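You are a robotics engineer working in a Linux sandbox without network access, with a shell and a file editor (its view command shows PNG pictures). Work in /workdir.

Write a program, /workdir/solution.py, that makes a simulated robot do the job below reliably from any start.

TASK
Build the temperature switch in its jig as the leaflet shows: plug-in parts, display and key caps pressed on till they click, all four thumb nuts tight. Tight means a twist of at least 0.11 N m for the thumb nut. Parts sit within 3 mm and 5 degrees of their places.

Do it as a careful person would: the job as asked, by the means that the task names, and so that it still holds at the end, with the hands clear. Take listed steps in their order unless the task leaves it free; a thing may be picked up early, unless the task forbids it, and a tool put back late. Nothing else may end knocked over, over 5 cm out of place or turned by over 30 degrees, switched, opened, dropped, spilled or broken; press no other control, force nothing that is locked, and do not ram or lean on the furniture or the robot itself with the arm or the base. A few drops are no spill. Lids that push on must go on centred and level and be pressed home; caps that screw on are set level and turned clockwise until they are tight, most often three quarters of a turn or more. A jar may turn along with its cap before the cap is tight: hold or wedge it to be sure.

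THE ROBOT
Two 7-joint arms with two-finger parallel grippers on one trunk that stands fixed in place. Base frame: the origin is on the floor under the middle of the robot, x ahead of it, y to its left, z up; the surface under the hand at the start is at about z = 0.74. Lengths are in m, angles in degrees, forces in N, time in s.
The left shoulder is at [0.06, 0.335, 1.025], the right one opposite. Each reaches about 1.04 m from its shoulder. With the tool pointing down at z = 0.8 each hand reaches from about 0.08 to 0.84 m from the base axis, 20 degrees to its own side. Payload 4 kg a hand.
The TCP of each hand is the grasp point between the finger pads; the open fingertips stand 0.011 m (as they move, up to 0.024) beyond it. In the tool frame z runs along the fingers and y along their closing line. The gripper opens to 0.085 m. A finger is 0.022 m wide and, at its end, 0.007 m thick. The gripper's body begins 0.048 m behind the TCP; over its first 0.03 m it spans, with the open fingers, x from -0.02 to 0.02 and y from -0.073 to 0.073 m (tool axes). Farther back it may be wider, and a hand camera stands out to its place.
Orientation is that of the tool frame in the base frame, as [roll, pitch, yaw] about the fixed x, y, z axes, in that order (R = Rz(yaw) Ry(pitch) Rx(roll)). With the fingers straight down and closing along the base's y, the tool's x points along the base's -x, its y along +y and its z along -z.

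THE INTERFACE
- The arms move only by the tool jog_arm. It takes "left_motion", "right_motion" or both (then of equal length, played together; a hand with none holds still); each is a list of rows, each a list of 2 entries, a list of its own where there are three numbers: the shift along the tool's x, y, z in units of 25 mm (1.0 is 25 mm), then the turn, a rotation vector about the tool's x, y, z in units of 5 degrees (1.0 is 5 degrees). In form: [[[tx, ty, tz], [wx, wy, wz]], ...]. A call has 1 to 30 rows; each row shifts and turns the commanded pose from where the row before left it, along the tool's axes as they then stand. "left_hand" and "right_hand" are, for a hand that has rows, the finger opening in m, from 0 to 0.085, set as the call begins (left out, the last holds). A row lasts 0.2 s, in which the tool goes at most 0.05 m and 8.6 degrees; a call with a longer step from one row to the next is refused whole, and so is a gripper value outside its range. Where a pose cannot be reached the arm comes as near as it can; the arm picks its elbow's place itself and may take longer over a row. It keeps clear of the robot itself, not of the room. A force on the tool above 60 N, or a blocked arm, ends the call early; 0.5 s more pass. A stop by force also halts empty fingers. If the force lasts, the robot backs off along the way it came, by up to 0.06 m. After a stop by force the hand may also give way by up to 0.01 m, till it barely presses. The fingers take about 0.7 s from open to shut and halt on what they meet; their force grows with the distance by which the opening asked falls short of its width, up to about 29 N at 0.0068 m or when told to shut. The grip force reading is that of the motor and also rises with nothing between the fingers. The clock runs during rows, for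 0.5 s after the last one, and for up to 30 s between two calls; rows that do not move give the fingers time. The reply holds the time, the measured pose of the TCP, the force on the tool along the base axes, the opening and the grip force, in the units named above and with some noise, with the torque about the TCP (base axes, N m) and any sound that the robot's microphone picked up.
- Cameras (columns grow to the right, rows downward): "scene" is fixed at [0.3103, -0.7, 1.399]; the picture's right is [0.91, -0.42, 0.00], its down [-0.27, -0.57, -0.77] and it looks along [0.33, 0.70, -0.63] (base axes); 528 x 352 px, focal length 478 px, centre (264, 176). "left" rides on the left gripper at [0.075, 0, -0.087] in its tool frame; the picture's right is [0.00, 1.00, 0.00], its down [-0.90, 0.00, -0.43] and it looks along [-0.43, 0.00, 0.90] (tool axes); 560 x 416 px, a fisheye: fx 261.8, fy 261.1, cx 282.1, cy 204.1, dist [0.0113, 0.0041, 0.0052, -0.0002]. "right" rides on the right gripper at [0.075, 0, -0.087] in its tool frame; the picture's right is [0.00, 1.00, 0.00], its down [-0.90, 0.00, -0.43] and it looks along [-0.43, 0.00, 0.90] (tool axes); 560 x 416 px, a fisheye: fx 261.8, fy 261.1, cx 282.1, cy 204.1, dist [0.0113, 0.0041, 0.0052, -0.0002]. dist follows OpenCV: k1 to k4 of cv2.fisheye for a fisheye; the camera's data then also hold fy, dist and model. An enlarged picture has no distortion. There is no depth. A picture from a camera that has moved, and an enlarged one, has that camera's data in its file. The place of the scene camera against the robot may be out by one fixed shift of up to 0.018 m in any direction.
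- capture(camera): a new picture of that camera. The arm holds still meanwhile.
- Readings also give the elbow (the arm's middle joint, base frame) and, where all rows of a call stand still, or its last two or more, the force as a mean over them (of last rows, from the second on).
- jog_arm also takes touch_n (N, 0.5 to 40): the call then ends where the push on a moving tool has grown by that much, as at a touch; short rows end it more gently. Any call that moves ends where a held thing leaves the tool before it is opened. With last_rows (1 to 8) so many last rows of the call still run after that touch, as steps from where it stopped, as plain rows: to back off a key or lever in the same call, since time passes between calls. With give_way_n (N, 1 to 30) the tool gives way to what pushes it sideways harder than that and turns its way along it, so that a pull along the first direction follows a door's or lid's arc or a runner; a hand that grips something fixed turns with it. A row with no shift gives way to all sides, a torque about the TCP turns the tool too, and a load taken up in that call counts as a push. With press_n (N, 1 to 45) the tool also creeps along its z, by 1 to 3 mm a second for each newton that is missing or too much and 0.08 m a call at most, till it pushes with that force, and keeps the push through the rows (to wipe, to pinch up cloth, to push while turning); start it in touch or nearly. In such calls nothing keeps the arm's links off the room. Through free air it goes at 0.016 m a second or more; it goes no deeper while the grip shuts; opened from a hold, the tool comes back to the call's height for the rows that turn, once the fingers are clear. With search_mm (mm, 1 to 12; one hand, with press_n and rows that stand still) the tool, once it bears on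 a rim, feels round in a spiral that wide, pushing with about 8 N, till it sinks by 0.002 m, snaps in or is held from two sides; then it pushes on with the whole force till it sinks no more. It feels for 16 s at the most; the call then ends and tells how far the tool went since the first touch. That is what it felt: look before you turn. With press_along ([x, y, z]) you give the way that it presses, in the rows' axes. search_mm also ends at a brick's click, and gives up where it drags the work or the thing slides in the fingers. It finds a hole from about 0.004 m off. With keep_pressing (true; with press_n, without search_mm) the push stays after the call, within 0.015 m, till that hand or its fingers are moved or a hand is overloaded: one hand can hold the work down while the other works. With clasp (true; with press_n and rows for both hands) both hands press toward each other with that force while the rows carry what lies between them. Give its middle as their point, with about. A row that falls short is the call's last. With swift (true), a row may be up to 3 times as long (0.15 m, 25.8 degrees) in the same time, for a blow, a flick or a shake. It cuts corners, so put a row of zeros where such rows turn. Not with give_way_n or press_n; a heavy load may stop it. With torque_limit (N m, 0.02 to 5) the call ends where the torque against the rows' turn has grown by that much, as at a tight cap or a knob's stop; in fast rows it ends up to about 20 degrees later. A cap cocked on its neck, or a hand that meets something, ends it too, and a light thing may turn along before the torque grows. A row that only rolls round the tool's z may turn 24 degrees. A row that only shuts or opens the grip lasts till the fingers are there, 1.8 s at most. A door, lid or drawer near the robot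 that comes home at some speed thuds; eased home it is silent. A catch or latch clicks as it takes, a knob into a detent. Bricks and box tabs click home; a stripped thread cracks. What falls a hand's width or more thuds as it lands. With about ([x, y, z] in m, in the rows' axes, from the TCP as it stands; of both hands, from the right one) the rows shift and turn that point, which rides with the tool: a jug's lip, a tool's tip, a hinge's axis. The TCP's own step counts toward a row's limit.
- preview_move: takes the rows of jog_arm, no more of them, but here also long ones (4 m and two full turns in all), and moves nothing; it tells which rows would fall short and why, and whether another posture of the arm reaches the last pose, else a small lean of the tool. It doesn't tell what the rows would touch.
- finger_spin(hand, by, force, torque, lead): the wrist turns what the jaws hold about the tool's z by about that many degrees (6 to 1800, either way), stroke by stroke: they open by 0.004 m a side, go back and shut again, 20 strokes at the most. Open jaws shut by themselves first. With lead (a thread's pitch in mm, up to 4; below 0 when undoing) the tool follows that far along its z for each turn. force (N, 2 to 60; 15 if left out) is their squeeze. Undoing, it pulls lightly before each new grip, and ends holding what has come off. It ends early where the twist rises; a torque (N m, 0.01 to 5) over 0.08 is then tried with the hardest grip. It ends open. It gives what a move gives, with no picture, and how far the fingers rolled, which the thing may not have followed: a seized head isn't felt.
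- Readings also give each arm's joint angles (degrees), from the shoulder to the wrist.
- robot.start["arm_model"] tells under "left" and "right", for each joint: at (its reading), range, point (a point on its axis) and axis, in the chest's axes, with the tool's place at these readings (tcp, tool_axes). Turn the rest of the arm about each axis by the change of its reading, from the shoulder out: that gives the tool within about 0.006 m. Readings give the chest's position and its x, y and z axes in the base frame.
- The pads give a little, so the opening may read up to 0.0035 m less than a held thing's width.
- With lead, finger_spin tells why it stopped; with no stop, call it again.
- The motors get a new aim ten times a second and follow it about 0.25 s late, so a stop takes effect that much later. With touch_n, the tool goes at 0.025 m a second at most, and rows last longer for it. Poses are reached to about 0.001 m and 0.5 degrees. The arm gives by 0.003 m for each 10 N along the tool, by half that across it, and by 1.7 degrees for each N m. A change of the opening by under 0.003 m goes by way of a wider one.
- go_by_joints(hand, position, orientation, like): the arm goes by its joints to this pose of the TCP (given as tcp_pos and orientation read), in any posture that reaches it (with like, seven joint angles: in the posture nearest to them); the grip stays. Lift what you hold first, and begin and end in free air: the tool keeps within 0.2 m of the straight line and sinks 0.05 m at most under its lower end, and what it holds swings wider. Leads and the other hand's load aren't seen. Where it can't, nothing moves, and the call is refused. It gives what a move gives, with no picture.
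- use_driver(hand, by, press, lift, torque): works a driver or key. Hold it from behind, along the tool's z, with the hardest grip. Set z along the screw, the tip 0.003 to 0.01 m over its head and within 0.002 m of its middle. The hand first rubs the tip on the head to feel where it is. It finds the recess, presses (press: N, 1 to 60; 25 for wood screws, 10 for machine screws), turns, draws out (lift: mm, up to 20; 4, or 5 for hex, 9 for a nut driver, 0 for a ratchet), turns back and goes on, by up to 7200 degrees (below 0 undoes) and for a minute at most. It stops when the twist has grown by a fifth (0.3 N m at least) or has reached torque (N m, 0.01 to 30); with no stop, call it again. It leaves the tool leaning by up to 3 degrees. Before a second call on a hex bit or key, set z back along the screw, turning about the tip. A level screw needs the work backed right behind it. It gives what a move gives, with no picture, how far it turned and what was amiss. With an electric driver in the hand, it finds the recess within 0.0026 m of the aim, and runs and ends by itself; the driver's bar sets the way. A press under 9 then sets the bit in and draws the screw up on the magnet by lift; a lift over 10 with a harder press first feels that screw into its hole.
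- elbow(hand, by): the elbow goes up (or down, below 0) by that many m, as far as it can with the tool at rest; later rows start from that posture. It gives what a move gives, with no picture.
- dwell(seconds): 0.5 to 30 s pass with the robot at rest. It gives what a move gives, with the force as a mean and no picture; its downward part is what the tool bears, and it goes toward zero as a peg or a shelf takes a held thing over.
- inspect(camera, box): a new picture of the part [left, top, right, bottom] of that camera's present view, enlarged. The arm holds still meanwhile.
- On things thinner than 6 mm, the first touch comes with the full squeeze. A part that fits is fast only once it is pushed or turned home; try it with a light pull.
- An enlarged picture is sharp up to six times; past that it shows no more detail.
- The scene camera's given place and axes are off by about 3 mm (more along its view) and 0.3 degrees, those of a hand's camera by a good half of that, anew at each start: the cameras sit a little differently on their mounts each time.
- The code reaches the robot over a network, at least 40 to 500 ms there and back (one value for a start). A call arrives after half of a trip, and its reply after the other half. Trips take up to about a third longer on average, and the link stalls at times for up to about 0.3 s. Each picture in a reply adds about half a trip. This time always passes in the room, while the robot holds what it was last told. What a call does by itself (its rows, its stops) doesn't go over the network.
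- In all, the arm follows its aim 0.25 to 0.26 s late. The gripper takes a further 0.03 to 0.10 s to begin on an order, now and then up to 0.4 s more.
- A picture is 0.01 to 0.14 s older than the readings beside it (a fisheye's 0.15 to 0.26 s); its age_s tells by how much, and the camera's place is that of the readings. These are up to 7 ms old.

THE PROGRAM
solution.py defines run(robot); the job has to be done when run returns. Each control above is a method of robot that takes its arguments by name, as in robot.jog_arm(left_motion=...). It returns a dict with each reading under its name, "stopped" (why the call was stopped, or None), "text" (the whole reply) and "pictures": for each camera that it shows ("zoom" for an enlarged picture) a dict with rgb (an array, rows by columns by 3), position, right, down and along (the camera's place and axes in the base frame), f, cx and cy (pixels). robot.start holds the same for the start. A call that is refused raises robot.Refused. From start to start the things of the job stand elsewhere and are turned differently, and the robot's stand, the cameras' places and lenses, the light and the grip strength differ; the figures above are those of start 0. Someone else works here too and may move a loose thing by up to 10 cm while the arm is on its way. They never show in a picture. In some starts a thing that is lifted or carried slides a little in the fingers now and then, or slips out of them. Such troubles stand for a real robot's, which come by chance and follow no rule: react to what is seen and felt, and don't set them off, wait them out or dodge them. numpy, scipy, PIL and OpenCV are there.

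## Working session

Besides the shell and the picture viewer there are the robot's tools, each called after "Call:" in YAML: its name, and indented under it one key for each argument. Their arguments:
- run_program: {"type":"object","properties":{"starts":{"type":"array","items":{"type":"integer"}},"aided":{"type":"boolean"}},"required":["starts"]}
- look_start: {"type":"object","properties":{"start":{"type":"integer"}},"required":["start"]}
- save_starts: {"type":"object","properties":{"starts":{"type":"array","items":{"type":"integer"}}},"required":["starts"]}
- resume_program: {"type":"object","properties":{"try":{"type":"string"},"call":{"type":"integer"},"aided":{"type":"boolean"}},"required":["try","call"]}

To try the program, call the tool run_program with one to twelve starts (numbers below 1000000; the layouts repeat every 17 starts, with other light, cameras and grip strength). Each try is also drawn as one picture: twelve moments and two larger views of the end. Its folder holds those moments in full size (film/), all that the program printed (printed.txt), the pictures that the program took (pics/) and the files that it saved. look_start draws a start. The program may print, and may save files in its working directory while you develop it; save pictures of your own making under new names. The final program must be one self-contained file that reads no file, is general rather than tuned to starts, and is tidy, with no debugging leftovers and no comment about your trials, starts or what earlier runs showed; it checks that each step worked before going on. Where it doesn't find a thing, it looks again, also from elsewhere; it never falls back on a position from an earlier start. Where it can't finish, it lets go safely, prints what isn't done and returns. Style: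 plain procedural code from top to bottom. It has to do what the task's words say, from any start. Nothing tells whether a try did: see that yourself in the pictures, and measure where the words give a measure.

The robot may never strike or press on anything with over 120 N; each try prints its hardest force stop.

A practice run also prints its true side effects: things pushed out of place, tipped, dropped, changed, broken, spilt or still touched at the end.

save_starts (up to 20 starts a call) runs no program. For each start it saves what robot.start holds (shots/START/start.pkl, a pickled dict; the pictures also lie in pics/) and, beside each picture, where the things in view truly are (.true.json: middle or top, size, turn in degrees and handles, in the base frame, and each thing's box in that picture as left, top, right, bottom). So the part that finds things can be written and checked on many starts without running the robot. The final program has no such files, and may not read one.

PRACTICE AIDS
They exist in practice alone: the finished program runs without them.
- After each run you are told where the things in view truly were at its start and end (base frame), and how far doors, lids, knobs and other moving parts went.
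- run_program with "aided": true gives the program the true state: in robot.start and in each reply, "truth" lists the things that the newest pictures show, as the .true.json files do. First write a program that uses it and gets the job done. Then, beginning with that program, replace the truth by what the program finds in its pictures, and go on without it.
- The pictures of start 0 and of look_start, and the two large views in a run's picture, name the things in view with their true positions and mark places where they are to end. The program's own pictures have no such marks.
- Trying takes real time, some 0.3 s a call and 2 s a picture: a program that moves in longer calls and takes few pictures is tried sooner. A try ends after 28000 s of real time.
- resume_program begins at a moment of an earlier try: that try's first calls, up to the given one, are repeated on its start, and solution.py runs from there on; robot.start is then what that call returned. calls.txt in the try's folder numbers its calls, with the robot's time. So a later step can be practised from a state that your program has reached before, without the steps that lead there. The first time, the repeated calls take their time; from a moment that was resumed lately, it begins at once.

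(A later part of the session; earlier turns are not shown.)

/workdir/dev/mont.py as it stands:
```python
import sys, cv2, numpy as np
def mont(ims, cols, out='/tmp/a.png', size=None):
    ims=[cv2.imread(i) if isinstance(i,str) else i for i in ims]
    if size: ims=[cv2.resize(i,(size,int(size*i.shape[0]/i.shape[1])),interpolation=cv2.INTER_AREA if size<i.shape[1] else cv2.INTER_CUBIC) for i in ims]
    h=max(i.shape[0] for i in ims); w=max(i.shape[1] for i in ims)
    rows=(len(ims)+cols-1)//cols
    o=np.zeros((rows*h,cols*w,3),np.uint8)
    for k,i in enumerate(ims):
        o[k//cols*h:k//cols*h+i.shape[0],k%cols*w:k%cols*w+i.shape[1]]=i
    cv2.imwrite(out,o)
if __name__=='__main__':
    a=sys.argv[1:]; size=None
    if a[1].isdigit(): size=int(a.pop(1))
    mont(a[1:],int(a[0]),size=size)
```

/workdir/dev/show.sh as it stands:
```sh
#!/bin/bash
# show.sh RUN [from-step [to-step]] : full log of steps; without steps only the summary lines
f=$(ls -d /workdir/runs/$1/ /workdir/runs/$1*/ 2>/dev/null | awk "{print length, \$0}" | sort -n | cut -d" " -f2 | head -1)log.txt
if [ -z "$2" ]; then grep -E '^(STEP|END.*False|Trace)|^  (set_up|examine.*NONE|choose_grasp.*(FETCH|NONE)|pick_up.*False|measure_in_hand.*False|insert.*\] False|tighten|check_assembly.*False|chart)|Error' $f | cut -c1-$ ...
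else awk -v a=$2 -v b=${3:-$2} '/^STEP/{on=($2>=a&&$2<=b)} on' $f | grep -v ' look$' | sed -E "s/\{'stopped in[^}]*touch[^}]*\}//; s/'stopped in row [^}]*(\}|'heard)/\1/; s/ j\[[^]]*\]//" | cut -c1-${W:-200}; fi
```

```bash
cd /workdir; W=230 dev/show.sh 017_start13 15 16 | head -90
```

```text
STEP 15 cover call 461 t 920.1
    #462 t925 r r18  [ 429.9 -400.5 1020.5] lean [ 0.1 -0.1] yaw -90.2 F[-1.0, 1.1, -0.1] w85.1  
    #463 t929 l r15 {'left_hand': 85.0} [769.3 299.3 859.9] lean [-0.1  0.1] yaw 89.9 F[0.6, 0.6, 1.4] w85.1  
    #465 t932 l r9 {'left_hand': 85.0} [719.8 180.4 861.4] lean [-0.1  0.1] yaw 89.9 F[0.0, -0.1, 0.1] w85.1  
  identify [0.8s] ['jig', 'cover'] 2v at [760.7  185.57 759.2 ] -> cover 0.73 [755.39 179.57 750.  ] tilt 0.3 yaw -90.1
  examine [0.8s] cover -> cover [755.35 179.38 750.2 ] tilt 0.0 yaw -90.1 TRUE [('case cover', [-0.4, 0.6, 0.3], -90.0, 0)]
  choose_grasp [0.0s] left cost 8.5 direct gap 67 [755.35 179.38 793.46] lean [0. 0.] yaw 89.9
    #467 t936 l r12 {'left_hand': 66.7} [754.5 179.4 826.9] lean [-0.1  0.1] yaw 89.9 F[-1.1, 0.2, -0.2] w67.0  
    #469 t939 l r10 {'touch_n': 4} [754.9 179.5 793.3] lean [-0.1  0.1] yaw 89.9 F[0.6, 0.6, -0.1] w67.0  
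    #470 t941 l r3 {'left_hand': 0.0} [755.  179.4 793.7] lean [-0.1  0.1] yaw 89.9 F[-0.2, 0.1, -0.4] w59.0  
    #471 t942 l r4  [754.7 179.4 798.6] lean [-0.1  0.1] yaw 89.9 F[-0.1, -0.1, -0.5] w59.0  
  pick_up [0.0s] True [ 0.05 -0.04 43.16] tilt 180.0 yaw 0.0
    #472 t947 l r18  [590.7  19.5 855. ] lean [ 0.  -0.1] yaw 90.0 F[0.0, 0.3, -0.2] w59.0  
  measure_in_hand [0.0s] True [ 0.2  -0.48 43.69] tilt 179.6 yaw -0.0 agree 0.79 TRUE [('case cover', [-0.3, 0.8, 1.2], -90.0, 0)]
    #474 t949 l r6  [590.5  20.3 848. ] lean [-0.1 -0.5] yaw 90.0 F[1.1, 1.1, -0.8] w59.0  
    #475 t950 l r3  [590.5  20.3 847.8] lean [-0.1 -0.5] yaw 89.9 F[-0.1, 0.1, -0.9] w59.0  
    #476 t952 l r3  [590.5  20.3 847.9] lean [-0.1 -0.5] yaw 89.9 F[0.2, 0.4, 0.3] w59.0  
    #477 t953 l r3  [589.5  19.9 847.7] lean [-0.3 -0.2] yaw 89.5 F[0.6, 0.8, -0.3] w59.0  
    #478 t954 l r3  [589.6  19.9 847.7] lean [-0.3 -0.2] yaw 89.5 F[0.6, 0.0, 0.2] w59.0  
    #479 t956 l r3  [589.6  19.9 847.7] lean [-0.3 -0.2] yaw 89.5 F[0.4, -0.9, -1.0] w59.0  
    #480 t957 l r3  [589.7  20.9 847.9] lean [-0.3 -0.2] yaw 89.5 F[-0.4, 0.1, 1.2] w59.0  
    #481 t960 l r18 {'touch_n': 4} [590.   20.6 829.5] lean [-0.2 -0.1] yaw 89.5 F[0.0, 0.6, 0.2] w59.0 {} stopped in row 9 (left hand): TOUCH
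    #482 t965 l r4 {'press_n': 9, 'search_mm': 2.5} [589.4  19.1 799.6] lean [-0.2  0.1] yaw 90.2 F[-0.2, 0.2, 0.7] w59.0 {'the left tool went since the first touch': [-0.0012, -0.0016, -0.0298], } stopped in row 4 (left hand): it
  insert [0.1s] True clicked False err [-0.86 -1.13 -0.29]
    #483 t966 l r2 {'left_hand': 64.0} [589.3  19.1 799.5] lean [-0.2  0.1] yaw 90.2 F[-0.1, -0.9, 0.1] w63.7  
    #484 t969 l r7  [589.8  19.3 840.9] lean [-0.2 -0. ] yaw 90.2 F[-0.5, -0.3, -0.3] w63.7  
    #485 t972 l r10 {'left_hand': 85.0} [660.3 104.5 862.4] lean [0.2 0.1] yaw 90.1 F[0.6, -0.2, 0.1] w85.2  
    #487 t975 l r9 {'left_hand': 85.0} [560.8  15.1 862.4] lean [0.2 0.1] yaw 90.1 F[-0.8, -0.1, -0.1] w85.2  
  check_assembly [0.3s] cover good True err [ 0.68 -0.58 -0.06] tilt 0.3 yaw 0.2 TRUE [('power board', [0.3, 0.9, -11.6], -90.0, 0), ('display board', [-0.7, 1.9, 13.4], -90.0, 0), ('case cover', [-0.7, 0.9, 0.4], -90.0, 0), ('bla
END 15 cover True
STEP 16 nut call 488 t 974.8
    #489 t978 l r10 {'left_hand': 85.0} [725.4  80.2 861.8] lean [-0.1 -0.1] yaw 90.1 F[-0.4, 1.1, -0.2] w85.2  
    #491 t981 l r9 {'left_hand': 85.0} [663.9 -40.3 862.3] lean [-0.1 -0.1] yaw 90.1 F[-0.6, -0.3, -0.3] w85.2  
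  identify [0.5s] ['nut', 'yellow cap'] 2v at [694.17 -34.97 759.2 ] -> nut 0.72 [693.53 -34.63 760.79] tilt 178.3 yaw 5.5
  examine [0.5s] nut -> nut [693.62 -34.64 750.2 ] tilt 0.0 yaw 12.2
  choose_grasp [0.0s] right cost 6.9 direct gap 23 [693.62 -34.64 781.08] lean [-0.  0.] yaw -152.8
    #493 t987 l r19  [ 430.2  401.1 1020.2] lean [-0.1  0. ] yaw 89.9 F[-0.1, 0.2, 1.4] w85.2  
    #494 t992 r r19 {'right_hand': 23.0} [695.7 -34.5 805.8] lean [0.1 0. ] yaw -152.8 F[-0.4, -1.1, 0.3] w22.6  
    #496 t994 r r8 {'touch_n': 4} [694.6 -34.7 780.8] lean [0.  0.1] yaw -152.8 F[0.5, -0.3, -0.2] w22.6  
    #497 t996 r r3  [694.2 -34.8 781. ] lean [0.1 0. ] yaw -152.8 F[-0.4, -0.9, 0.2] w22.6  
    #498 t997 r r3 {'right_hand': 0.0} [694.2 -34.8 780.8] lean [0.1 0. ] yaw -152.8 F[-0.3, 0.6, 0.3] w15.0  
    #499 t999 r r4  [694.5 -35.  787. ] lean [0.1 0. ] yaw -152.8 F[-0.3, -0.2, 0.4] w15.0  
  pick_up [0.0s] True [-0.52  0.01 31.4 ] tilt 180.0 yaw 180.0
    #500 t1004 r r23  [610.6 -31.7 843.3] lean [ 0.2 -0.2] yaw -44.9 F[-0.1, -0.1, 0.2] w15.0  
  measure_in_hand [0.0s] True [-1.39 -0.04 31.39] tilt 180.0 yaw 180.0 agree 0.6
    #502 t1006 r r6  [609.6 -31.3 836.3] lean [ 0.2 -0.2] yaw -44.9 F[-0.1, 0.1, 0.7] w15.0  
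    #503 t1008 r r8 {'touch_n': 4} [610.1 -31.1 831.8] lean [ 0.2 -0.2] yaw -44.9 F[-0.1, 0.1, 0.6] w15.0 {} stopped in row 7 (right hand): TOUCH
  insert [0.0s] True clicked False err [0.49 0.19 3.21]
    #504 t1010 r r3 {'press_n': 4} [610.2 -31.  831.7] lean [ 0.2 -0.2] yaw -44.9 F[-1.9, -0.4, 5.1] w15.0  
    #505 t1073 r r0 {'by': 1080, 'force': 20, 'torque': 0.15, 'lead': 0.7} [610.9 -32.5 829.6] lean [ 0.7 -0.1] yaw 24.8 F[0.1, -0.1, -1.1] w22.4 {'fingers rolled': 1010.0, 'strokes': 6} 
    #506 t1143 r r0 {'by': 1080, 'force': 20, 'torque': 0.15, 'lead': 0.7} [610.4 -32.6 829. ] lean [ 0.4 -0.4] yaw 24.2 F[0.5, -0.2, -0.1] w21.9 {'fingers rolled': 900.0, 'strokes': 6} 
    #507 t1180 r r0 {'by': 1080, 'force': 20, 'torque': 0.15, 'lead': 0.7} [611.  -32.2 827.5] lean [ 0.1 -0.9] yaw 170.0 F[-0.2, 0.0, -0.2] w21.9 {'fingers rolled': 258.0, 'strokes': 4} the twist at the wrist rose to the torque a
  tighten [0.1s] True
    #508 t1181 r r2 {'right_hand': 25.4} [611.  -32.2 827.5] lean [ 0.1 -0.9] yaw 170.0 F[0.3, 0.0, 0.0] w25.8  
    #509 t1182 r r4  [610.8 -32.1 841.2] lean [ 0.1 -0.9] yaw 170.0 F[0.0, 0.0, 0.0] w25.8  
    #510 t1187 r r19 {'right_hand': 85.0} [660.7 -64.7 862. ] lean [ 0.1 -0.1] yaw -90.0 F[-0.5, -0.7, -0.5] w84.6  
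    #512 t1190 r r9 {'right_hand': 85.0} [560.5  25.6 862.3] lean [ 0.1 -0.1] yaw -90.0 F[-0.3, -0.5, 0.4] w84.6  
  check_assembly [0.1s] nut good False err [ 0.04 -0.03 -2.24] tilt 1.6 yaw -0.0 | studs [590.41  19.63 756.2 ] tilt 0.0 yaw -89.9 | power board [591.65  19.46 760.59] tilt 0.0 yaw -90.0 | display board [590.87  20.28 783.7 ] tilt
    #514 t1193 r r11 {'right_hand': 85.0} [ 680.8 -118.2  861.9] lean [ 0.1 -0.1] yaw -90.0 F[0.1, -0.7, -0.2] w84.6  
    #516 t1196 r r9 {'right_hand': 85.0} [581.2 -27.7 861.7] lean [ 0.1 -0.1] yaw -90.0 F[0.3, 0.2, -0.7] w84.6  
  identify [1.0s] ['nut', 'yellow cap'] 2v at [611.16 -32.32 800.96] -> nut 0.59 [610.87 -32.81 795.06] tilt 3.6 yaw -24.1
  examine [1.0s] nut -> nut [610.93 -32.6  794.97] tilt 0.0 yaw -17.0
  choose_grasp [0.0s] right cost 1.5 direct gap 23 [610.93 -32.6  825.85] lean [ 0. -0.] yaw -92.0
    #518 t1199 r r6 {'right_hand': 23.0} [610.5 -33.5 849.4] lean [ 0.1 -0. ] yaw -92.1 F[-0.5, -0.3, -0.4] w23.6  
    #520 t1202 r r8 {'touch_n': 4} [610.6 -32.8 825.5] lean [-0. -0.] yaw -92.1 F[0.4, -0.2, 0.0] w23.6  
    #521 t1204 r r3 {'right_hand': 0.0} [610.7 -32.7 825.9] lean [ 0.1 -0. ] yaw -92.1 F[-0.2, 0.2, 0.7] w14.2  
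    #522 t1205 r r4  [611.2 -31.7 831.2] lean [-0.  -0.1] yaw -92.1 F[1.6, 0.7, -1.3] w14.2  
  pick_up [0.0s] True [ 0.26 -0.   30.57] tilt 180.0 yaw 180.0
    #523 t1209 r r15  [610.8 -32.7 843.5] lean [-0.2  0.1] yaw -45.1 F[1.3, -0.5, -0.2] w14.0  
  measure_in_hand [0.0s] True [ 0.59  0.06 30.57] tilt 180.0 yaw 180.0 agree 0.52
    #525 t1212 r r7  [611.1 -32.8 834.2] lean [-0.   0.3] yaw -44.7 F[0.0, 0.2, -0.5] w14.0  
    #526 t1214 r r8 {'touch_n': 4} [611.6 -32.9 829.7] lean [-0.2  0.2] yaw -44.8 F[0.7, -0.6, 0.4] w14.0 {} stopped in row 7 (right hand): TOUCH
  insert [0.0s] True clicked False err [ 0.11 -0.22  1.93]
    #527 t1215 r r3 {'press_n': 4} [611.1 -33.  829.7] lean [-0.2  0.2] yaw -44.8 F[-0.3, -1.6, 4.8] w14.0  
    #528 t1230 r r0 {'by': 1080, 'force': 20, 'torque': 0.15, 'lead': 0.7} [610.4 -32.7 829.4] lean [-0.1  0. ] yaw -52.5 F[0.1, 0.5, 0.0] w22.0 {'fingers rolled': 61.0, 'strokes': 2} the twist at the wrist rose to the torque aske
  tighten [0.0s] True
    #529 t1231 r r2 {'right_hand': 25.5} [610.4 -32.7 829.4] lean [-0.1  0. ] yaw -52.5 F[0.3, 0.4, 0.7] w26.0  
    #530 t1232 r r3  [610.3 -31.9 841.7] lean [-0.1  0. ] yaw -52.5 F[0.9, 0.9, -0.6] w26.0  
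    #531 t1235 r r11 {'right_hand': 85.0} [659.9 -65.1 862.3] lean [0.  0.1] yaw -90.0 F[-0.5, 0.6, -0.4] w85.1  
    #533 t1238 r r9 {'right_hand': 85.0} [560.3  25.6 863.3] lean [0.  0.1] yaw -90.0 F[-0.6, 0.5, 0.0] w85.1  
  check_assembly [0.1s] nut good False err [ 0.06 -0.26 -2.49] tilt 1.4 yaw -0.0 | studs [590.3   19.94 756.2 ] tilt 0.0 yaw -89.9 | power board [591.65  19.46 760.59] tilt 0.0 yaw -90.0 | display board [590.67  20.25 783.65] tilt
    #535 t1241 r r11 {'right_hand': 85.0} [ 681.3 -117.5  862.3] lean [0.  0.1] yaw -90.0 F[0.2, 0.3, 0.8] w85.1  
    #537 t1244 r r9 {'right_hand': 85.0} [581.2 -27.3 862.2] lean [0.  0.1] yaw -90.0 F[0.2, -0.4, 0.3] w85.1  
  identify [1.0s] ['nut', 'yellow cap'] 2v at [610.87 -32.19 800.71] -> nut 0.72 [611.08 -31.97 807.47] tilt 179.2 yaw 21.8
  examine [1.0s] nut -> nut [611.09 -31.93 795.42] tilt 0.0 yaw 29.9
  choose_grasp [0.0s] right cost 1.4 direct gap 23 [611.09 -31.93 826.3 ] lean [ 0. -0.] yaw -90.1
    #539 t1248 r r6 {'right_hand': 23.0} [610.6 -32.8 849.9] lean [-0.   0.1] yaw -89.9 F[-0.2, -0.8, 0.0] w22.8  
    #541 t1250 r r8 {'touch_n': 4} [611.1 -31.4 826. ] lean [-0.   0.1] yaw -89.9 F[-0.3, -0.3, -0.1] w22.8  
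    #542 t1252 r r3 {'right_hand': 0.0} [611.1 -31.4 826.3] lean [0.  0.1] yaw -90.0 F[-0.8, -0.9, 0.2] w14.8  
    #543 t1253 r r4  [611.4 -32.2 831.7] lean [-0.1  0. ] yaw -90.2 F[0.3, -0.4, -1.1] w14.8  
```

```bash
cd /workdir; for r in 25 10; do echo == $r; W=170 dev/show.sh 017_start$r 16 16 | grep -E '^  (identify|examine|choose_grasp|pick_up|insert|tighten|check|measure)' | head -32; done
```

```text
== 25
  identify [0.4s] ['nut', 'yellow cap'] 2v at [ 616.81 -309.73  759.5 ] -> nut 0.63 [ 616.32 -308.04  761.21] tilt 176.2 yaw -9.6
  examine [0.5s] nut -> nut [ 616.17 -307.94  750.5 ] tilt 0.0 yaw -21.2
  choose_grasp [0.0s] right cost 0.9 direct gap 23 [ 616.17 -307.94  781.38] lean [-0.  0.] yaw -156.2
  pick_up [0.0s] True [-0.14  0.   30.09] tilt 180.0 yaw 0.0
  measure_in_hand [0.1s] True [-7.34 -0.78 38.65] tilt 174.3 yaw 0.0 agree 0.7
  insert [0.1s] True clicked False err [-0.47 -0.61 -2.38]
  tighten [0.0s] False
  check_assembly [0.1s] nut good False NOT SEEN | studs [590.39 -29.6  756.5 ] tilt 0.0 yaw -89.6 | power board [590.24 -29.5  760.31] tilt 0.0 yaw -89.9 | display board 
  identify [1.0s] ['nut', 'yellow cap'] 2v at [610.34 -81.63 809.5 ] -> yellow cap 0.43 [608.13 -65.25 795.  ] tilt 80.0 yaw 108.3
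  identify [1.9s] ['nut', 'yellow cap'] 4v at [610.34 -81.63 809.5 ] -> yellow cap 0.34 [608.48 -65.65 796.85] tilt 85.5 yaw -77.6
  examine [3.0s] nut -> NONE
  identify [0.4s] ['nut', 'yellow cap'] 2v at [ 608.22 -133.86  759.5 ] -> nut 0.60 [ 604.37 -137.13  756.86] tilt 86.6 yaw 131.4
  identify [0.8s] ['nut', 'yellow cap'] 4v at [ 608.22 -133.86  759.5 ] -> nut 0.54 [ 613.43 -129.39  757.  ] tilt 91.2 yaw -50.3
  examine [1.4s] nut -> nut [ 604.23 -137.09  756.75] tilt 88.8 yaw -50.3
  choose_grasp [0.1s] right cost 175.0 FETCH up [ 0.22 -0.98  0.  ] gap 24 [ 608.5  -133.52  778.15] lean [ 0.7 -0.9] yaw -140.1
  pick_up [0.0s] False 
  identify [0.5s] ['nut', 'yellow cap'] 2v at [ 608.83 -133.24  756.87] -> nut 0.64 [ 604.26 -137.33  756.15] tilt 86.5 yaw -49.8
  identify [0.8s] ['nut', 'yellow cap'] 4v at [ 608.83 -133.24  756.87] -> nut 0.54 [ 604.12 -137.42  756.48] tilt 89.7 yaw -50.0
  examine [1.4s] nut -> nut [ 604.12 -137.42  756.48] tilt 89.7 yaw -50.0
  choose_grasp [0.1s] right cost 177.3 FETCH up [ 0.22 -0.98  0.  ] gap 24 [ 601.75 -139.42  777.71] lean [ 0.2 -0.2] yaw -139.9
  pick_up [0.0s] False 
  identify [0.5s] ['nut', 'yellow cap'] 2v at [ 608.71 -133.56  756.51] -> nut 0.60 [ 613.47 -129.35  756.55] tilt 90.2 yaw -49.0
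  identify [0.9s] ['nut', 'yellow cap'] 4v at [ 608.71 -133.56  756.51] -> nut 0.53 [ 604.24 -137.31  756.48] tilt 89.5 yaw 129.8
  examine [1.4s] nut -> nut [ 604.24 -137.31  756.48] tilt 89.5 yaw 129.8
  choose_grasp [0.1s] right cost 177.6 FETCH up [-0.06  1.    0.  ] gap 24 [ 615.61 -127.82  777.75] lean [ 0.3 -0.4] yaw -140.1
  pick_up [0.0s] False 
  identify [0.5s] ['nut', 'yellow cap'] 2v at [ 608.84 -133.47  756.53] -> nut 0.61 [ 604.39 -137.06  756.64] tilt 86.3 yaw -49.6
  identify [0.9s] ['nut', 'yellow cap'] 4v at [ 608.84 -133.47  756.53] -> nut 0.54 [ 613.4  -129.55  756.76] tilt 91.4 yaw -50.0
  examine [1.5s] nut -> nut [ 604.18 -137.21  756.46] tilt 88.6 yaw -50.0
  choose_grasp [0.2s] right cost 177.8 FETCH up [-0.2  -0.98  0.  ] gap 24 [ 605.65 -135.99  779.68] lean [ 11.1 -13.4] yaw -140.3
  pick_up [0.1s] True [-9.19 -0.01 21.96] tilt 74.0 yaw 93.2
  identify [0.4s] ['nut', 'yellow cap'] 2v at [ 619.23 -138.26  758.56] -> yellow cap 0.68 [ 616.19 -144.69  757.7 ] tilt 95.5 yaw 153.3
== 10
  identify [0.5s] ['nut', 'yellow cap'] 2v at [ 625.7  -345.09  759.4 ] -> nut 0.67 [ 625.55 -344.57  760.79] tilt 177.7 yaw 4.2
  examine [0.5s] nut -> nut [ 625.64 -344.45  750.4 ] tilt 0.0 yaw -9.3
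  choose_grasp [0.0s] right cost 0.9 direct gap 23 [ 625.64 -344.45  781.28] lean [0. 0.] yaw -159.3
  pick_up [0.0s] True [ 0.09  0.02 33.03] tilt 180.0 yaw 0.0
  measure_in_hand [0.1s] True [-7.3   0.12 43.35] tilt 172.7 yaw 0.0 agree 0.77
  insert [0.1s] True clicked False err [-0.    0.37 -2.63]
  tighten [0.0s] False
  check_assembly [0.1s] nut good False NOT SEEN | studs [590.69 -80.26 756.4 ] tilt 0.0 yaw -90.1 | power board [590.38 -81.59 760.45] tilt 0.0 yaw -90.1 | display board 
  identify [1.0s] ['nut', 'yellow cap'] 2v at [ 610.4  -132.33  809.4 ] -> yellow cap 0.39 [ 611.07 -117.49  806.68] tilt 1.8 yaw -7.0
  identify [1.9s] ['nut', 'yellow cap'] 4v at [ 610.4  -132.33  809.4 ] -> yellow cap 0.37 [ 608.59 -115.68  796.69] tilt 87.5 yaw -72.4
  examine [3.0s] nut -> NONE
  identify [0.4s] ['nut', 'yellow cap'] 2v at [ 661.96 -135.53  759.4 ] -> nut 0.69 [ 662.62 -135.14  761.58] tilt 178.0 yaw 5.0
  examine [0.5s] nut -> nut [ 662.77 -134.96  750.4 ] tilt 0.0 yaw 16.2
  choose_grasp [0.0s] right cost 0.9 direct gap 23 [ 662.77 -134.96  781.28] lean [-0.  0.] yaw -148.8
  pick_up [0.0s] True [-0.15  0.01 30.35] tilt 180.0 yaw 0.0
  measure_in_hand [0.1s] True [-7.25 -0.44 40.3 ] tilt 173.1 yaw 0.0 agree 0.72
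  insert [0.1s] True clicked False err [-0.11 -0.57 -2.47]
  tighten [0.0s] False
  check_assembly [0.1s] nut good False NOT SEEN | studs [591.   -80.51 756.4 ] tilt 0.0 yaw -90.1 | power board [590.38 -81.59 760.45] tilt 0.0 yaw -90.1 | display board 
  identify [1.1s] ['nut', 'yellow cap'] 2v at [ 611.11 -132.3   809.4 ] -> yellow cap 0.48 [ 596.65 -114.71  795.87] tilt 93.9 yaw 65.0
  identify [1.9s] ['nut', 'yellow cap'] 4v at [ 611.11 -132.3   809.4 ] -> yellow cap 0.41 [ 597.71 -114.53  796.87] tilt 92.9 yaw 62.9
  examine [3.0s] nut -> NONE
  identify [0.4s] ['nut', 'yellow cap'] 2v at [ 606.69 -187.    759.4 ] -> nut 0.58 [ 602.91 -182.17  757.41] tilt 90.6 yaw -134.4
  identify [0.8s] ['nut', 'yellow cap'] 4v at [ 606.69 -187.    759.4 ] -> nut 0.57 [ 601.56 -181.54  755.85] tilt 89.3 yaw 46.8
  examine [1.4s] nut -> nut [ 601.56 -181.54  755.85] tilt 89.3 yaw 46.8
  choose_grasp [0.1s] right cost 123.0 FETCH up [ 0.  0. -1.] gap 24 [ 595.25 -175.61  777.58] lean [-27.8 -29.7] yaw -43.2
  pick_up [0.0s] False 
  identify [0.5s] ['nut', 'yellow cap'] 2v at [ 605.94 -185.64  755.92] -> nut 0.62 [ 611.14 -190.41  757.31] tilt 84.0 yaw -135.5
  identify [0.8s] ['nut', 'yellow cap'] 4v at [ 605.94 -185.64  755.92] -> yellow cap 0.56 [ 610.45 -190.48  756.83] tilt 91.5 yaw -133.6
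  examine [1.4s] nut -> yellow cap [ 610.45 -190.48  756.83] tilt 91.5 yaw -133.6
  identify [0.5s] ['nut', 'yellow cap'] 2v at [ 606.58 -186.94  759.4 ] -> nut 0.59 [ 603.04 -182.41  757.54] tilt 94.0 yaw 44.6
  identify [0.8s] ['nut', 'yellow cap'] 4v at [ 606.58 -186.94  759.4 ] -> nut 0.62 [ 601.4  -181.28  756.59] tilt 91.1 yaw -133.5
```

```bash
cd /workdir; grep -h "search_mm" runs/01[67]*/log.txt | sed -E 's/.*since the first touch/…/' | cut -c1-330 | head -30; grep -h "'by'" runs/017*/log.txt | sed -E "s/.*'lead': 0.7\}//" | cut -c1-260 | head -24
```

```text
…': [-0.0006, 0.0, -0.0008], 'heard': 'snap', 'stopped in row 4 (left hand)': 'it sank and bears again, or is held from two sides; the commanded pose is now the measured one'} stopped in row 4 (left hand): it sank and bears again, or is held from two sides
…': [-0.0011, 0.0015, -0.0009], 'heard': 'snap', 'stopped in row 4 (right hand)': 'it sank and bears again, or is held from two sides; the commanded pose is now the measured one'} stopped in row 4 (right hand): it sank and bears again, or is held from two sides
…': [-0.0008, 0.0002, -0.0067], 'stopped in row 4 (right hand)': 'it sank and bears again, or is held from two sides; the commanded pose is now the measured one'} stopped in row 4 (right hand): it sank and bears again, or is held from two sides
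…': [0.0025, -0.0036, -0.0011], 'stopped in row 4 (right hand)': 'it sank and bears again, or is held from two sides; the commanded pose is now the measured one'} stopped in row 4 (right hand): it sank and bears again, or is held from two sides
…': [0.0026, -0.0022, 0.0]} 
…': [-0.0001, 0.0008, -0.0035], 'heard': 'snap', 'stopped in row 4 (left hand)': 'it sank and bears again, or is held from two sides; the commanded pose is now the measured one'} stopped in row 4 (left hand): it sank and bears again, or is held from two sides
…': [0.0006, -0.0004, -0.0006], 'heard': 'snap', 'stopped in row 4 (left hand)': 'it sank and bears again, or is held from two sides; the commanded pose is now the measured one'} stopped in row 4 (left hand): it sank and bears again, or is held from two sides
…': [-0.0007, 0.0016, -0.0007], 'heard': 'snap', 'stopped in row 4 (right hand)': 'it sank and bears again, or is held from two sides; the commanded pose is now the measured one'} stopped in row 4 (right hand): it sank and bears again, or is held from two sides
…': [-0.0002, 0.0013, -0.0011], 'heard': 'snap', 'stopped in row 4 (right hand)': 'it sank and bears again, or is held from two sides; the commanded pose is now the measured one'} stopped in row 4 (right hand): it sank and bears again, or is held from two sides
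…': [-0.0003, 0.0, -0.0008], 'heard': 'snap', 'stopped in row 4 (right hand)': 'it sank and bears again, or is held from two sides; the commanded pose is now the measured one'} stopped in row 4 (right hand): it sank and bears again, or is held from two sides
…': [0.001, 0.0007, -0.0008], 'heard': 'snap', 'stopped in row 4 (right hand)': 'it sank and bears again, or is held from two sides; the commanded pose is now the measured one'} stopped in row 4 (right hand): it sank and bears again, or is held from two sides
…': [0.0008, 0.004, -0.0044], 'heard': 'snap', 'stopped in row 4 (left hand)': 'it sank and bears again, or is held from two sides; the commanded pose is now the measured one'} stopped in row 4 (left hand): it sank and bears again, or is held from two sides
…': [0.0004, -0.0002, -0.0007], 'heard': 'snap', 'stopped in row 4 (left hand)': 'it sank and bears again, or is held from two sides; the commanded pose is now the measured one'} stopped in row 4 (left hand): it sank and bears again, or is held from two sides
…': [0.0, 0.0001, -0.0007], 'heard': 'snap', 'stopped in row 4 (left hand)': 'it sank and bears again, or is held from two sides; the commanded pose is now the measured one'} stopped in row 4 (left hand): it sank and bears again, or is held from two sides
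…': [-0.0003, 0.0013, -0.0007], 'heard': 'snap', 'stopped in row 4 (right hand)': 'it sank and bears again, or is held from two sides; the commanded pose is now the measured one'} stopped in row 4 (right hand): it sank and bears again, or is held from two sides
…': [-0.0026, 0.0006, -0.0033], 'heard': 'snap', 'stopped in row 4 (right hand)': 'it sank and bears again, or is held from two sides; the commanded pose is now the measured one'} stopped in row 4 (right hand): it sank and bears again, or is held from two sides
…': [-0.0003, 0.0016, -0.0007], 'heard': 'snap', 'stopped in row 4 (right hand)': 'it sank and bears again, or is held from two sides; the commanded pose is now the measured one'} stopped in row 4 (right hand): it sank and bears again, or is held from two sides
…': [-0.0012, -0.0016, -0.0298], 'stopped in row 4 (left hand)': 'it sank and bears again, or is held from two sides; the commanded pose is now the measured one'} stopped in row 4 (left hand): it sank and bears again, or is held from two sides
…': [-0.0007, 0.0041, -0.0049], 'heard': 'snap', 'stopped in row 4 (left hand)': 'it sank and bears again, or is held from two sides; the commanded pose is now the measured one'} stopped in row 4 (left hand): it sank and bears again, or is held from two sides
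…': [-0.0004, 0.0001, -0.0008], 'heard': 'snap', 'stopped in row 4 (left hand)': 'it sank and bears again, or is held from two sides; the commanded pose is now the measured one'} stopped in row 4 (left hand): it sank and bears again, or is held from two sides
…': [0.0006, 0.0008, -0.0008], 'heard': 'snap', 'stopped in row 4 (right hand)': 'it sank and bears again, or is held from two sides; the commanded pose is now the measured one'} stopped in row 4 (right hand): it sank and bears again, or is held from two sides
…': [-0.0013, 0.0011, -0.0007], 'heard': 'snap', 'stopped in row 4 (right hand)': 'it sank and bears again, or is held from two sides; the commanded pose is now the measured one'} stopped in row 4 (right hand): it sank and bears again, or is held from two sides
…': [-0.0008, 0.0011, -0.0008], 'heard': 'snap', 'stopped in row 4 (right hand)': 'it sank and bears again, or is held from two sides; the commanded pose is now the measured one'} stopped in row 4 (right hand): it sank and bears again, or is held from two sides
 [ 611.8 -132.1  832.7] lean [-5.2 -5.1] yaw -165.1 F[-0.4, 0.0, 0.0] w0.3 j[56.0, -20.5] {'fingers rolled': 120.0, 'strokes': 2} the grip shut on nothing
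 [ 613.5 -137.1  827.3] lean [-5.1 -4.9] yaw -165.3 F[0.8, 1.0, -0.8] w0.3 j[55.1, -18.4] {'fingers rolled': 120.0, 'strokes': 2} the grip shut on nothing
 [610.9 -32.5 829.6] lean [ 0.7 -0.1] yaw 24.8 F[0.1, -0.1, -1.1] w22.4 j[69.3, -164.4] {'fingers rolled': 1010.0, 'strokes': 6} 
 [610.4 -32.6 829. ] lean [ 0.4 -0.4] yaw 24.2 F[0.5, -0.2, -0.1] w21.9 j[68.8, -165.7] {'fingers rolled': 900.0, 'strokes': 6} 
 [611.  -32.2 827.5] lean [ 0.1 -0.9] yaw 170.0 F[-0.2, 0.0, -0.2] w21.9 j[63.2, -37.0] {'fingers rolled': 258.0, 'strokes': 4} the twist at the wrist rose to the torque asked for
 [610.4 -32.7 829.4] lean [-0.1  0. ] yaw -52.5 F[0.1, 0.5, 0.0] w22.0 j[67.6, 85.9] {'fingers rolled': 61.0, 'strokes': 2} the twist at the wrist rose to the torque asked for
 [611.1 -32.5 829. ] lean [0.1 0.2] yaw -52.4 F[0.3, 0.4, 0.5] w22.1 j[67.6, 86.4] {'fingers rolled': 62.0, 'strokes': 2} the twist at the wrist rose to the torque asked for
 [610.8 -31.5 829.7] lean [0.2 0.2] yaw -53.3 F[0.7, 0.0, 0.4] w21.9 j[67.5, 85.6] {'fingers rolled': 61.0, 'strokes': 2} the twist at the wrist rose to the torque asked for
 [565.6  73.5 826.5] lean [4.2 4.9] yaw -134.8 F[-0.4, -0.1, 1.6] w0.1 j[71.1, 7.1] {'fingers rolled': 270.0, 'strokes': 2} the grip shut on nothing
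 [573.1  70.9 832.8] lean [ 0.3 -0.3] yaw 174.7 F[0.4, 0.6, -0.5] w0.1 j[69.8, -37.0] {'fingers rolled': 369.0, 'strokes': 3} the grip shut on nothing
 [576.5  66.8 830.6] lean [ 0.2 -0.9] yaw 45.8 F[0.2, 0.0, 0.6] w22.0 j[70.5, -159.4] {'fingers rolled': 990.0, 'strokes': 6} 
 [576.2  62.6 830.8] lean [-0.6 -1.3] yaw 45.3 F[-0.4, -0.4, 0.0] w22.0 j[70.7, -158.9] {'fingers rolled': 720.0, 'strokes': 5} 
 [586.8  60.2 830.2] lean [-0.7 -1.4] yaw 44.8 F[-0.5, 0.1, 0.6] w22.0 j[72.0, -159.1] {'fingers rolled': 540.0, 'strokes': 4} 
 [586.6  60.3 832.5] lean [-0.8 -1.3] yaw 44.8 F[0.3, 0.1, 0.6] w0.0 j[72.4, -159.2] {'fingers rolled': 0.0, 'strokes': 0} the grip shut on nothing
 [608.2 -82.5 830. ] lean [-3.9 -4.5] yaw -165.4 F[-0.6, -1.0, -0.3] w0.0 j[56.8, -12.2] {'fingers rolled': 300.0, 'strokes': 3} the grip shut on nothing
 [613.5 -84.  827.3] lean [-5.4 -5.5] yaw -165.1 F[1.2, -0.2, -0.2] w0.1 j[56.9, -16.5] {'fingers rolled': 300.0, 'strokes': 3} the grip shut on nothing
 [623.9 -96.1 831.6] lean [12.6 12.6] yaw -155.6 F[0.8, -0.5, 1.5] w0.0 j[77.0, 8.8] {'fingers rolled': 290.0, 'strokes': 3} the grip shut on nothing
 [611.1 -81.9 827.4] lean [ 0.4 -0.1] yaw 24.8 F[0.5, 0.2, 0.9] w21.9 j[66.4, -158.6] {'fingers rolled': 830.0, 'strokes': 6} 
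 [611.4 -82.3 829.6] lean [-0.1 -0.4] yaw 24.9 F[0.1, 0.1, -0.2] w21.6 j[66.5, -159.0] {'fingers rolled': 900.0, 'strokes': 6} 
 [610.3 -80.6 830.1] lean [-0.5 -0.1] yaw 23.7 F[0.0, -0.5, 0.0] w15.5 j[67.3, -160.6] {'fingers rolled': 900.0, 'strokes': 6} 
 [609.4 -81.1 830.2] lean [-0.9 -0. ] yaw 23.1 F[-0.4, -0.1, -0.4] w15.5 j[67.3, -161.4] {'fingers rolled': 900.0, 'strokes': 6} 
 [608.5 -79.9 830.5] lean [-0.8 -0.3] yaw 22.6 F[0.5, -0.9, 0.7] w15.5 j[66.8, -162.1] {'fingers rolled': 900.0, 'strokes': 6} 
```

```bash
cd /workdir; ls runs/017_start13/film | head -20; python3 - <<'E'
import cv2,glob
fs=sorted(glob.glob('/workdir/runs/017_start13/film/*'))
print([cv2.imread(f).shape for f in fs[:2]])
E
W=200 dev/show.sh 017_start25 | head -40
```

```text
00_0s.png
01_58s.png
02_112s.png
03_184s.png
04_292s.png
05_451s.png
06_734s.png
07_906s.png
08_1143s.png
09_1407s.png
10_1762s.png
11_2153s.png
[(400, 640, 3), (400, 640, 3)]
  chart [2.1s] blu132(596,-130) blu384(695,295) blu828(681,-37) dar10726(760,134) dar144(691,-47) dar187(664,190) dar240(667,67) dar262(584,67) dar296(583,190) dar323(446,401) dar324(595,314) dar7614(
  chart [2.1s] blu125(597,-127) blu392(695,295) blu820(681,-35) dar10710(761,134) dar138(691,-44) dar144(606,83) dar1733(448,443) dar188(665,190) dar267(584,69) dar271(666,69) dar327(596,314) dar452(5
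  set_up [5.5s] [590.18 -29.96 756.5 ] tilt 0.0 yaw -90.0 {'left': [-0.48, 0.32, -0.02, 0.01, 0.0, -0.08], 'right': [0.25, -1.93, 1.32, 0.2, -0.04, -0.09]}
[0 power c41 t92] [1 connector c64 t135] [2 buzzer c88 t180] [3 fuse c115 t235] [4 relay c136 t275] [5 pillar c157 t318]
  insert [0.1s] False clicked True err [ 2.15  0.2  49.55]
  insert [0.1s] False clicked True err [ 0.95 -0.48 51.22]
  insert [0.1s] False clicked True err [ 2.61 -0.86 51.33]
  insert [0.1s] False clicked True err [ 3.45 -1.14 51.28]
  check_assembly [0.2s] pillar good False err [ 0.29  0.43 -1.75] tilt 1.3 yaw 0.0 TRUE [('board pillar', [-0.7, 0.4, 2.2], 87.0, 0)] | studs [590.83 -29.67 756.5 ] tilt 0.0 yaw -90.0 | power board [5
  insert [0.1s] False clicked False err [ 1.06  0.78 50.51]
[6 pillar c282 t597] [7 pillar c301 t636] [8 pillar c326 t683] [9 display c346 t722] [10 green c366 t763] [11 yellow c390 t808] [12 blue c417 t864] [13 red c443 t918] [14 display c469 t969] [15 cover c495 t1016]
  choose_grasp [0.1s] left cost 29.2 FETCH up [0. 0. 1.] gap 72 [752.24 130.05 790.07] lean [-0. -8.] yaw 90.0
[16 nut c536 t1099]
  tighten [0.0s] False
  check_assembly [0.1s] nut good False NOT SEEN | studs [590.39 -29.6  756.5 ] tilt 0.0 yaw -89.6 | power board [590.24 -29.5  760.31] tilt 0.0 yaw -89.9 | display board [589.87 -28.75 784.52] tilt 0.
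  examine [3.0s] nut -> NONE
  chart [1.7s] blu972(582,-44) dar10434(583,-25) dar111(583,-62) dar164(511,487) dar1766(449,445) dar911(592,-36) gre410(571,-64) whi11(562,-20) whi12(562,-11) whi1285(585,-26) whi173(569,-195) whi24(
  choose_grasp [0.1s] right cost 175.0 FETCH up [ 0.22 -0.98  0.  ] gap 24 [ 608.5  -133.52  778.15] lean [ 0.7 -0.9] yaw -140.1
  pick_up [0.0s] False 
  choose_grasp [0.1s] right cost 177.3 FETCH up [ 0.22 -0.98  0.  ] gap 24 [ 601.75 -139.42  777.71] lean [ 0.2 -0.2] yaw -139.9
  pick_up [0.0s] False 
  choose_grasp [0.1s] right cost 177.6 FETCH up [-0.06  1.    0.  ] gap 24 [ 615.61 -127.82  777.75] lean [ 0.3 -0.4] yaw -140.1
  pick_up [0.0s] False 
  choose_grasp [0.2s] right cost 177.8 FETCH up [-0.2  -0.98  0.  ] gap 24 [ 605.65 -135.99  779.68] lean [ 11.1 -13.4] yaw -140.3
  chart [1.6s] blu874(581,-45) dar10253(585,-26) dar140(509,486) dar264(846,435) dar586(447,411) gre410(571,-64) whi1266(585,-26) whi16(561,-53) whi168(569,-195) yel158(618,-139) yel202(567,-191) yel2
  tighten [0.0s] False
  check_assembly [0.1s] nut good False NOT SEEN | studs [590.57 -29.95 756.5 ] tilt 0.0 yaw -90.1 | power board [590.24 -29.5  760.31] tilt 0.0 yaw -89.9 | display board [590.   -28.66 784.55] tilt 0.
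  examine [3.0s] nut -> NONE
  chart [1.6s] blu872(581,-45) dar10214(585,-25) dar120(509,485) dar278(846,435) dar438(447,405) whi1266(584,-25) yel158(618,-139) yel168(656,-88) yel196(770,-48) yel216(786,-208)
  pick_up [0.0s] False 
  chart [1.7s] dar10434(583,-27) dar119(583,-50) dar262(846,436) dar452(447,406) gre416(570,-64) whi17(561,-41) yel152(618,-139) yel173(657,-89) yel199(770,-49) yel220(786,-208)
  tighten [0.0s] False
  check_assembly [0.1s] nut good False err [2.45 0.5  0.88] tilt 3.3 yaw 0.0 | studs [590.17 -29.78 756.5 ] tilt 0.0 yaw -90.5 | power board [590.24 -29.5  760.31] tilt 0.0 yaw -89.9 | display board [
  tighten [0.4s] False
  check_assembly [0.1s] nut good False err [ 1.79  1.49 -5.72] tilt 9.2 yaw -0.4 | studs [590.22 -29.43 756.5 ] tilt 0.0 yaw -90.2 | power board [590.24 -29.5  760.31] tilt 0.0 yaw -89.9 | display boa
  chart [2.6s] blu1390(603,-17) dar1761(448,445) dar290(726,-385) dar362(840,434) dar7598(585,-20) dar8602(712,-265) gre186(605,-36) whi14(561,-22) whi232(642,-14) whi525(639,10) whi81(639,11) yel174(
  choose_grasp [0.2s] right cost 457.5 FETCH up [-0. -1.  0.] gap 24 [ 623.11 -142.68  768.6 ] lean [ 29.6 -15.1] yaw -117.1
  pick_up [0.0s] False 
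END 16 nut False
```

```bash
cd /workdir; W=200 dev/show.sh 017_start25 5 5 | head -50
```

```text
STEP 5 pillar call 157 t 318.7
    #158 t324 l r18  [ 431.5  399.7 1018.9] lean [-0.  -0.2] yaw 89.7 F[0.1, -0.4, 0.0] w85.3  
    #159 t328 r r14 {'right_hand': 85.0} [ 607.4 -145.7  860.7] lean [-0.1  0.1] yaw -90.1 F[0.6, -0.6, -0.1] w85.2  
    #161 t331 r r10 {'right_hand': 85.0} [507.6 -55.7 861.6] lean [-0.1  0.1] yaw -90.1 F[-0.1, -0.2, 0.6] w85.2  
  identify [0.2s] ['pillar'] 2v at [536.53 -59.12 770.5 ] -> pillar 0.72 [537.25 -58.93 772.06] tilt 178.8 yaw 163.2
  examine [0.3s] pillar -> pillar [537.15 -58.97 750.5 ] tilt 0.0 yaw 120.4 TRUE [('board pillar', [-0.2, -0.0, 0.5], -138.0, 0)]
  choose_grasp [0.0s] right cost 1.1 direct gap 18 [537.15 -58.97 786.92] lean [0. 0.] yaw -104.6
    #163 t334 r r10 {'right_hand': 18.0} [537.  -58.6 810.7] lean [-0.   0.2] yaw -104.5 F[0.0, 0.2, 0.3] w18.6  
    #165 t337 r r8 {'touch_n': 4} [537.7 -59.4 786. ] lean [-0.  -0.1] yaw -104.6 F[-0.3, -0.1, 0.5] w18.6  
    #166 t339 r r3 {'right_hand': 0.0} [537.6 -59.3 786.1] lean [ 0.1 -0.1] yaw -104.6 F[-0.3, 0.8, -0.1] w9.3  
    #167 t340 r r4  [537.5 -58.4 792.5] lean [ 0.1 -0.1] yaw -104.6 F[-0.3, -0.2, -0.1] w9.3  
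  pick_up [0.0s] True [ 0.35 -0.02 35.78] tilt 180.0 yaw 0.0
    #168 t346 r r25  [610.9 -80.6 847. ] lean [-0.1  0.1] yaw 135.2 F[-0.1, -0.8, -0.6] w9.3  
  measure_in_hand [0.1s] True [ 1.84 -1.24 33.95] tilt 179.8 yaw 0.0 agree 0.88 TRUE [('board pillar', [-2.1, 0.1, -1.1], 102.0, 0)]
  insert [0.1s] False clicked True err [ 2.15  0.2  49.55]
  choose_spot [0.3s] [ 658.92 -142.06  784.44] lean [ 0.1 -0.2] yaw -150.0 rise 0.0
    #170 t352 r r18  [ 659.1 -141.9  795.7] lean [ 0.2 -0.1] yaw -150.3 F[0.0, -0.6, 0.1] w9.3  
    #171 t354 r r14 {'touch_n': 2} [ 658.7 -141.9  786. ] lean [ 0.1 -0.2] yaw -150.2 F[-0.2, -0.6, 0.4] w9.3 {} stopped in row 10 (right hand): TOUCH
    #172 t356 r r2 {'right_hand': 17.3} [ 658.7 -141.9  786. ] lean [ 0.1 -0. ] yaw -150.2 F[-0.4, -0.4, 0.4] w17.6  
    #173 t358 r r8  [ 658.5 -142.5  841.1] lean [ 0.2 -0.1] yaw -150.2 F[0.4, 0.2, 0.1] w17.6  
    #174 t362 r r15 {'right_hand': 85.0} [ 730.  -225.1  862.6] lean [ 0.2 -0.2] yaw -90.1 F[-0.7, -0.3, 0.1] w85.5  
    #176 t366 r r9 {'right_hand': 85.0} [ 630.3 -135.5  862.6] lean [-0.1  0.1] yaw -89.7 F[-0.7, 0.4, 0.6] w85.5  
  identify [0.3s] ['pillar'] 2v at [ 659.79 -139.85  763.06] -> pillar 0.69 [ 659.16 -142.33  750.11] tilt 1.3 yaw -34.7
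  examine [0.3s] pillar -> pillar [ 659.21 -141.95  750.5 ] tilt 0.0 yaw -85.8 TRUE [('board pillar', [-0.2, -0.0, 0.5], 177.0, 0)]
  choose_grasp [0.0s] right cost 0.9 direct gap 18 [ 659.21 -141.95  786.92] lean [-0.  0.] yaw -145.8
    #178 t370 r r15 {'right_hand': 18.0} [ 659.2 -142.   810.2] lean [-0.1  0.1] yaw -145.8 F[0.5, 0.2, -0.2] w18.5  
    #180 t373 r r8 {'touch_n': 4} [ 659.1 -141.7  786.8] lean [-0.1  0.1] yaw -145.8 F[-0.2, 0.6, 0.5] w18.5  
    #181 t375 r r3 {'right_hand': 0.0} [ 659.2 -141.7  786.9] lean [-0.1  0.1] yaw -145.8 F[-0.4, -0.4, -0.7] w9.9  
    #182 t376 r r4  [ 659.1 -141.5  792.3] lean [-0.1  0.1] yaw -145.8 F[0.7, -0.5, 1.0] w9.9  
  pick_up [0.0s] True [-0.03  0.   36.76] tilt 180.0 yaw 0.0
    #183 t381 r r20  [609.8 -81.8 849.8] lean [ 0.1 -0.2] yaw 135.3 F[-0.6, 0.4, 0.3] w9.9  
  measure_in_hand [0.1s] True [ 1.35 -1.36 35.08] tilt 179.9 yaw 0.0 agree 0.84 TRUE [('board pillar', [-1.8, -0.3, -0.7], 99.0, 0)]
  insert [0.1s] False clicked True err [ 0.95 -0.48 51.22]
  choose_spot [0.2s] [ 659.56 -141.82  785.59] lean [-0.   0.1] yaw -150.0 rise 0.0
    #185 t386 r r18  [ 659.1 -141.7  796.5] lean [-0.1  0. ] yaw -150.3 F[0.3, 0.5, 0.0] w9.9  
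    #186 t389 r r14 {'touch_n': 2} [ 659.4 -141.9  786.9] lean [-0.1 -0. ] yaw -150.3 F[-0.2, 0.3, -0.4] w9.9 {} stopped in row 9 (right hand): TOUCH
    #187 t390 r r2 {'right_hand': 17.9} [ 659.5 -141.9  786.9] lean [-0.1 -0.1] yaw -149.8 F[-0.7, -0.2, -0.3] w18.2  
    #188 t393 r r8  [ 659.6 -141.9  842.6] lean [-0.1 -0.1] yaw -149.8 F[0.2, 0.7, -0.4] w18.2  
    #189 t396 r r14 {'right_hand': 85.0} [ 729.4 -223.9  863. ] lean [-0.   0.2] yaw -89.7 F[0.3, 0.4, -0.2] w84.8  
    #191 t400 r r9 {'right_hand': 85.0} [ 632.1 -134.6  861.9] lean [-0.   0.2] yaw -89.7 F[0.5, -0.6, 0.5] w84.8  
  identify [0.2s] ['pillar'] 2v at [ 659.9  -140.1   762.81] -> pillar 0.70 [ 659.41 -142.24  771.71] tilt 179.1 yaw -46.3
  examine [0.3s] pillar -> pillar [ 659.36 -142.26  750.5 ] tilt 0.0 yaw -89.1 TRUE [('board pillar', [-0.4, 0.3, 0.5], 173.0, 0)]
  choose_grasp [0.0s] right cost 0.9 direct gap 18 [ 659.36 -142.26  786.92] lean [-0. -0.] yaw -149.1
    #193 t404 r r16 {'right_hand': 18.0} [ 659.2 -142.8  810.8] lean [-0.   0.2] yaw -149.1 F[-0.3, 0.4, -0.3] w17.4  
    #195 t407 r r8 {'touch_n': 4} [ 658.  -141.9  786.1] lean [-0.   0.2] yaw -149.1 F[0.0, -0.3, 0.5] w17.4  
    #196 t409 r r3  [ 658.5 -142.6  785.8] lean [ 0.1 -0.2] yaw -149.1 F[-0.6, 0.9, 0.4] w17.4  
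    #197 t410 r r3  [ 659.5 -142.6  786.1] lean [ 0.2 -0.3] yaw -149.1 F[-0.1, -0.1, 0.4] w17.4  
    #198 t412 r r3 {'right_hand': 0.0} [ 659.5 -142.6  786.2] lean [ 0.2 -0.3] yaw -149.1 F[0.5, -0.3, 0.2] w10.2  
    #199 t414 r r4  [ 659.9 -142.3  793.1] lean [ 0.2 -0.3] yaw -149.1 F[-0.1, 0.2, -0.6] w10.2  
  pick_up [0.0s] True [-0.1   0.   36.26] tilt 180.0 yaw 0.0
```

```bash
cd /workdir; python3 dev/mont.py 2 runs/017_start13/film/0[2457]*.png; ls -la /tmp/a.png
```

```text
-rw-r--r-- 1 agent agent 1166923 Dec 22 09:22 /tmp/a.png
```

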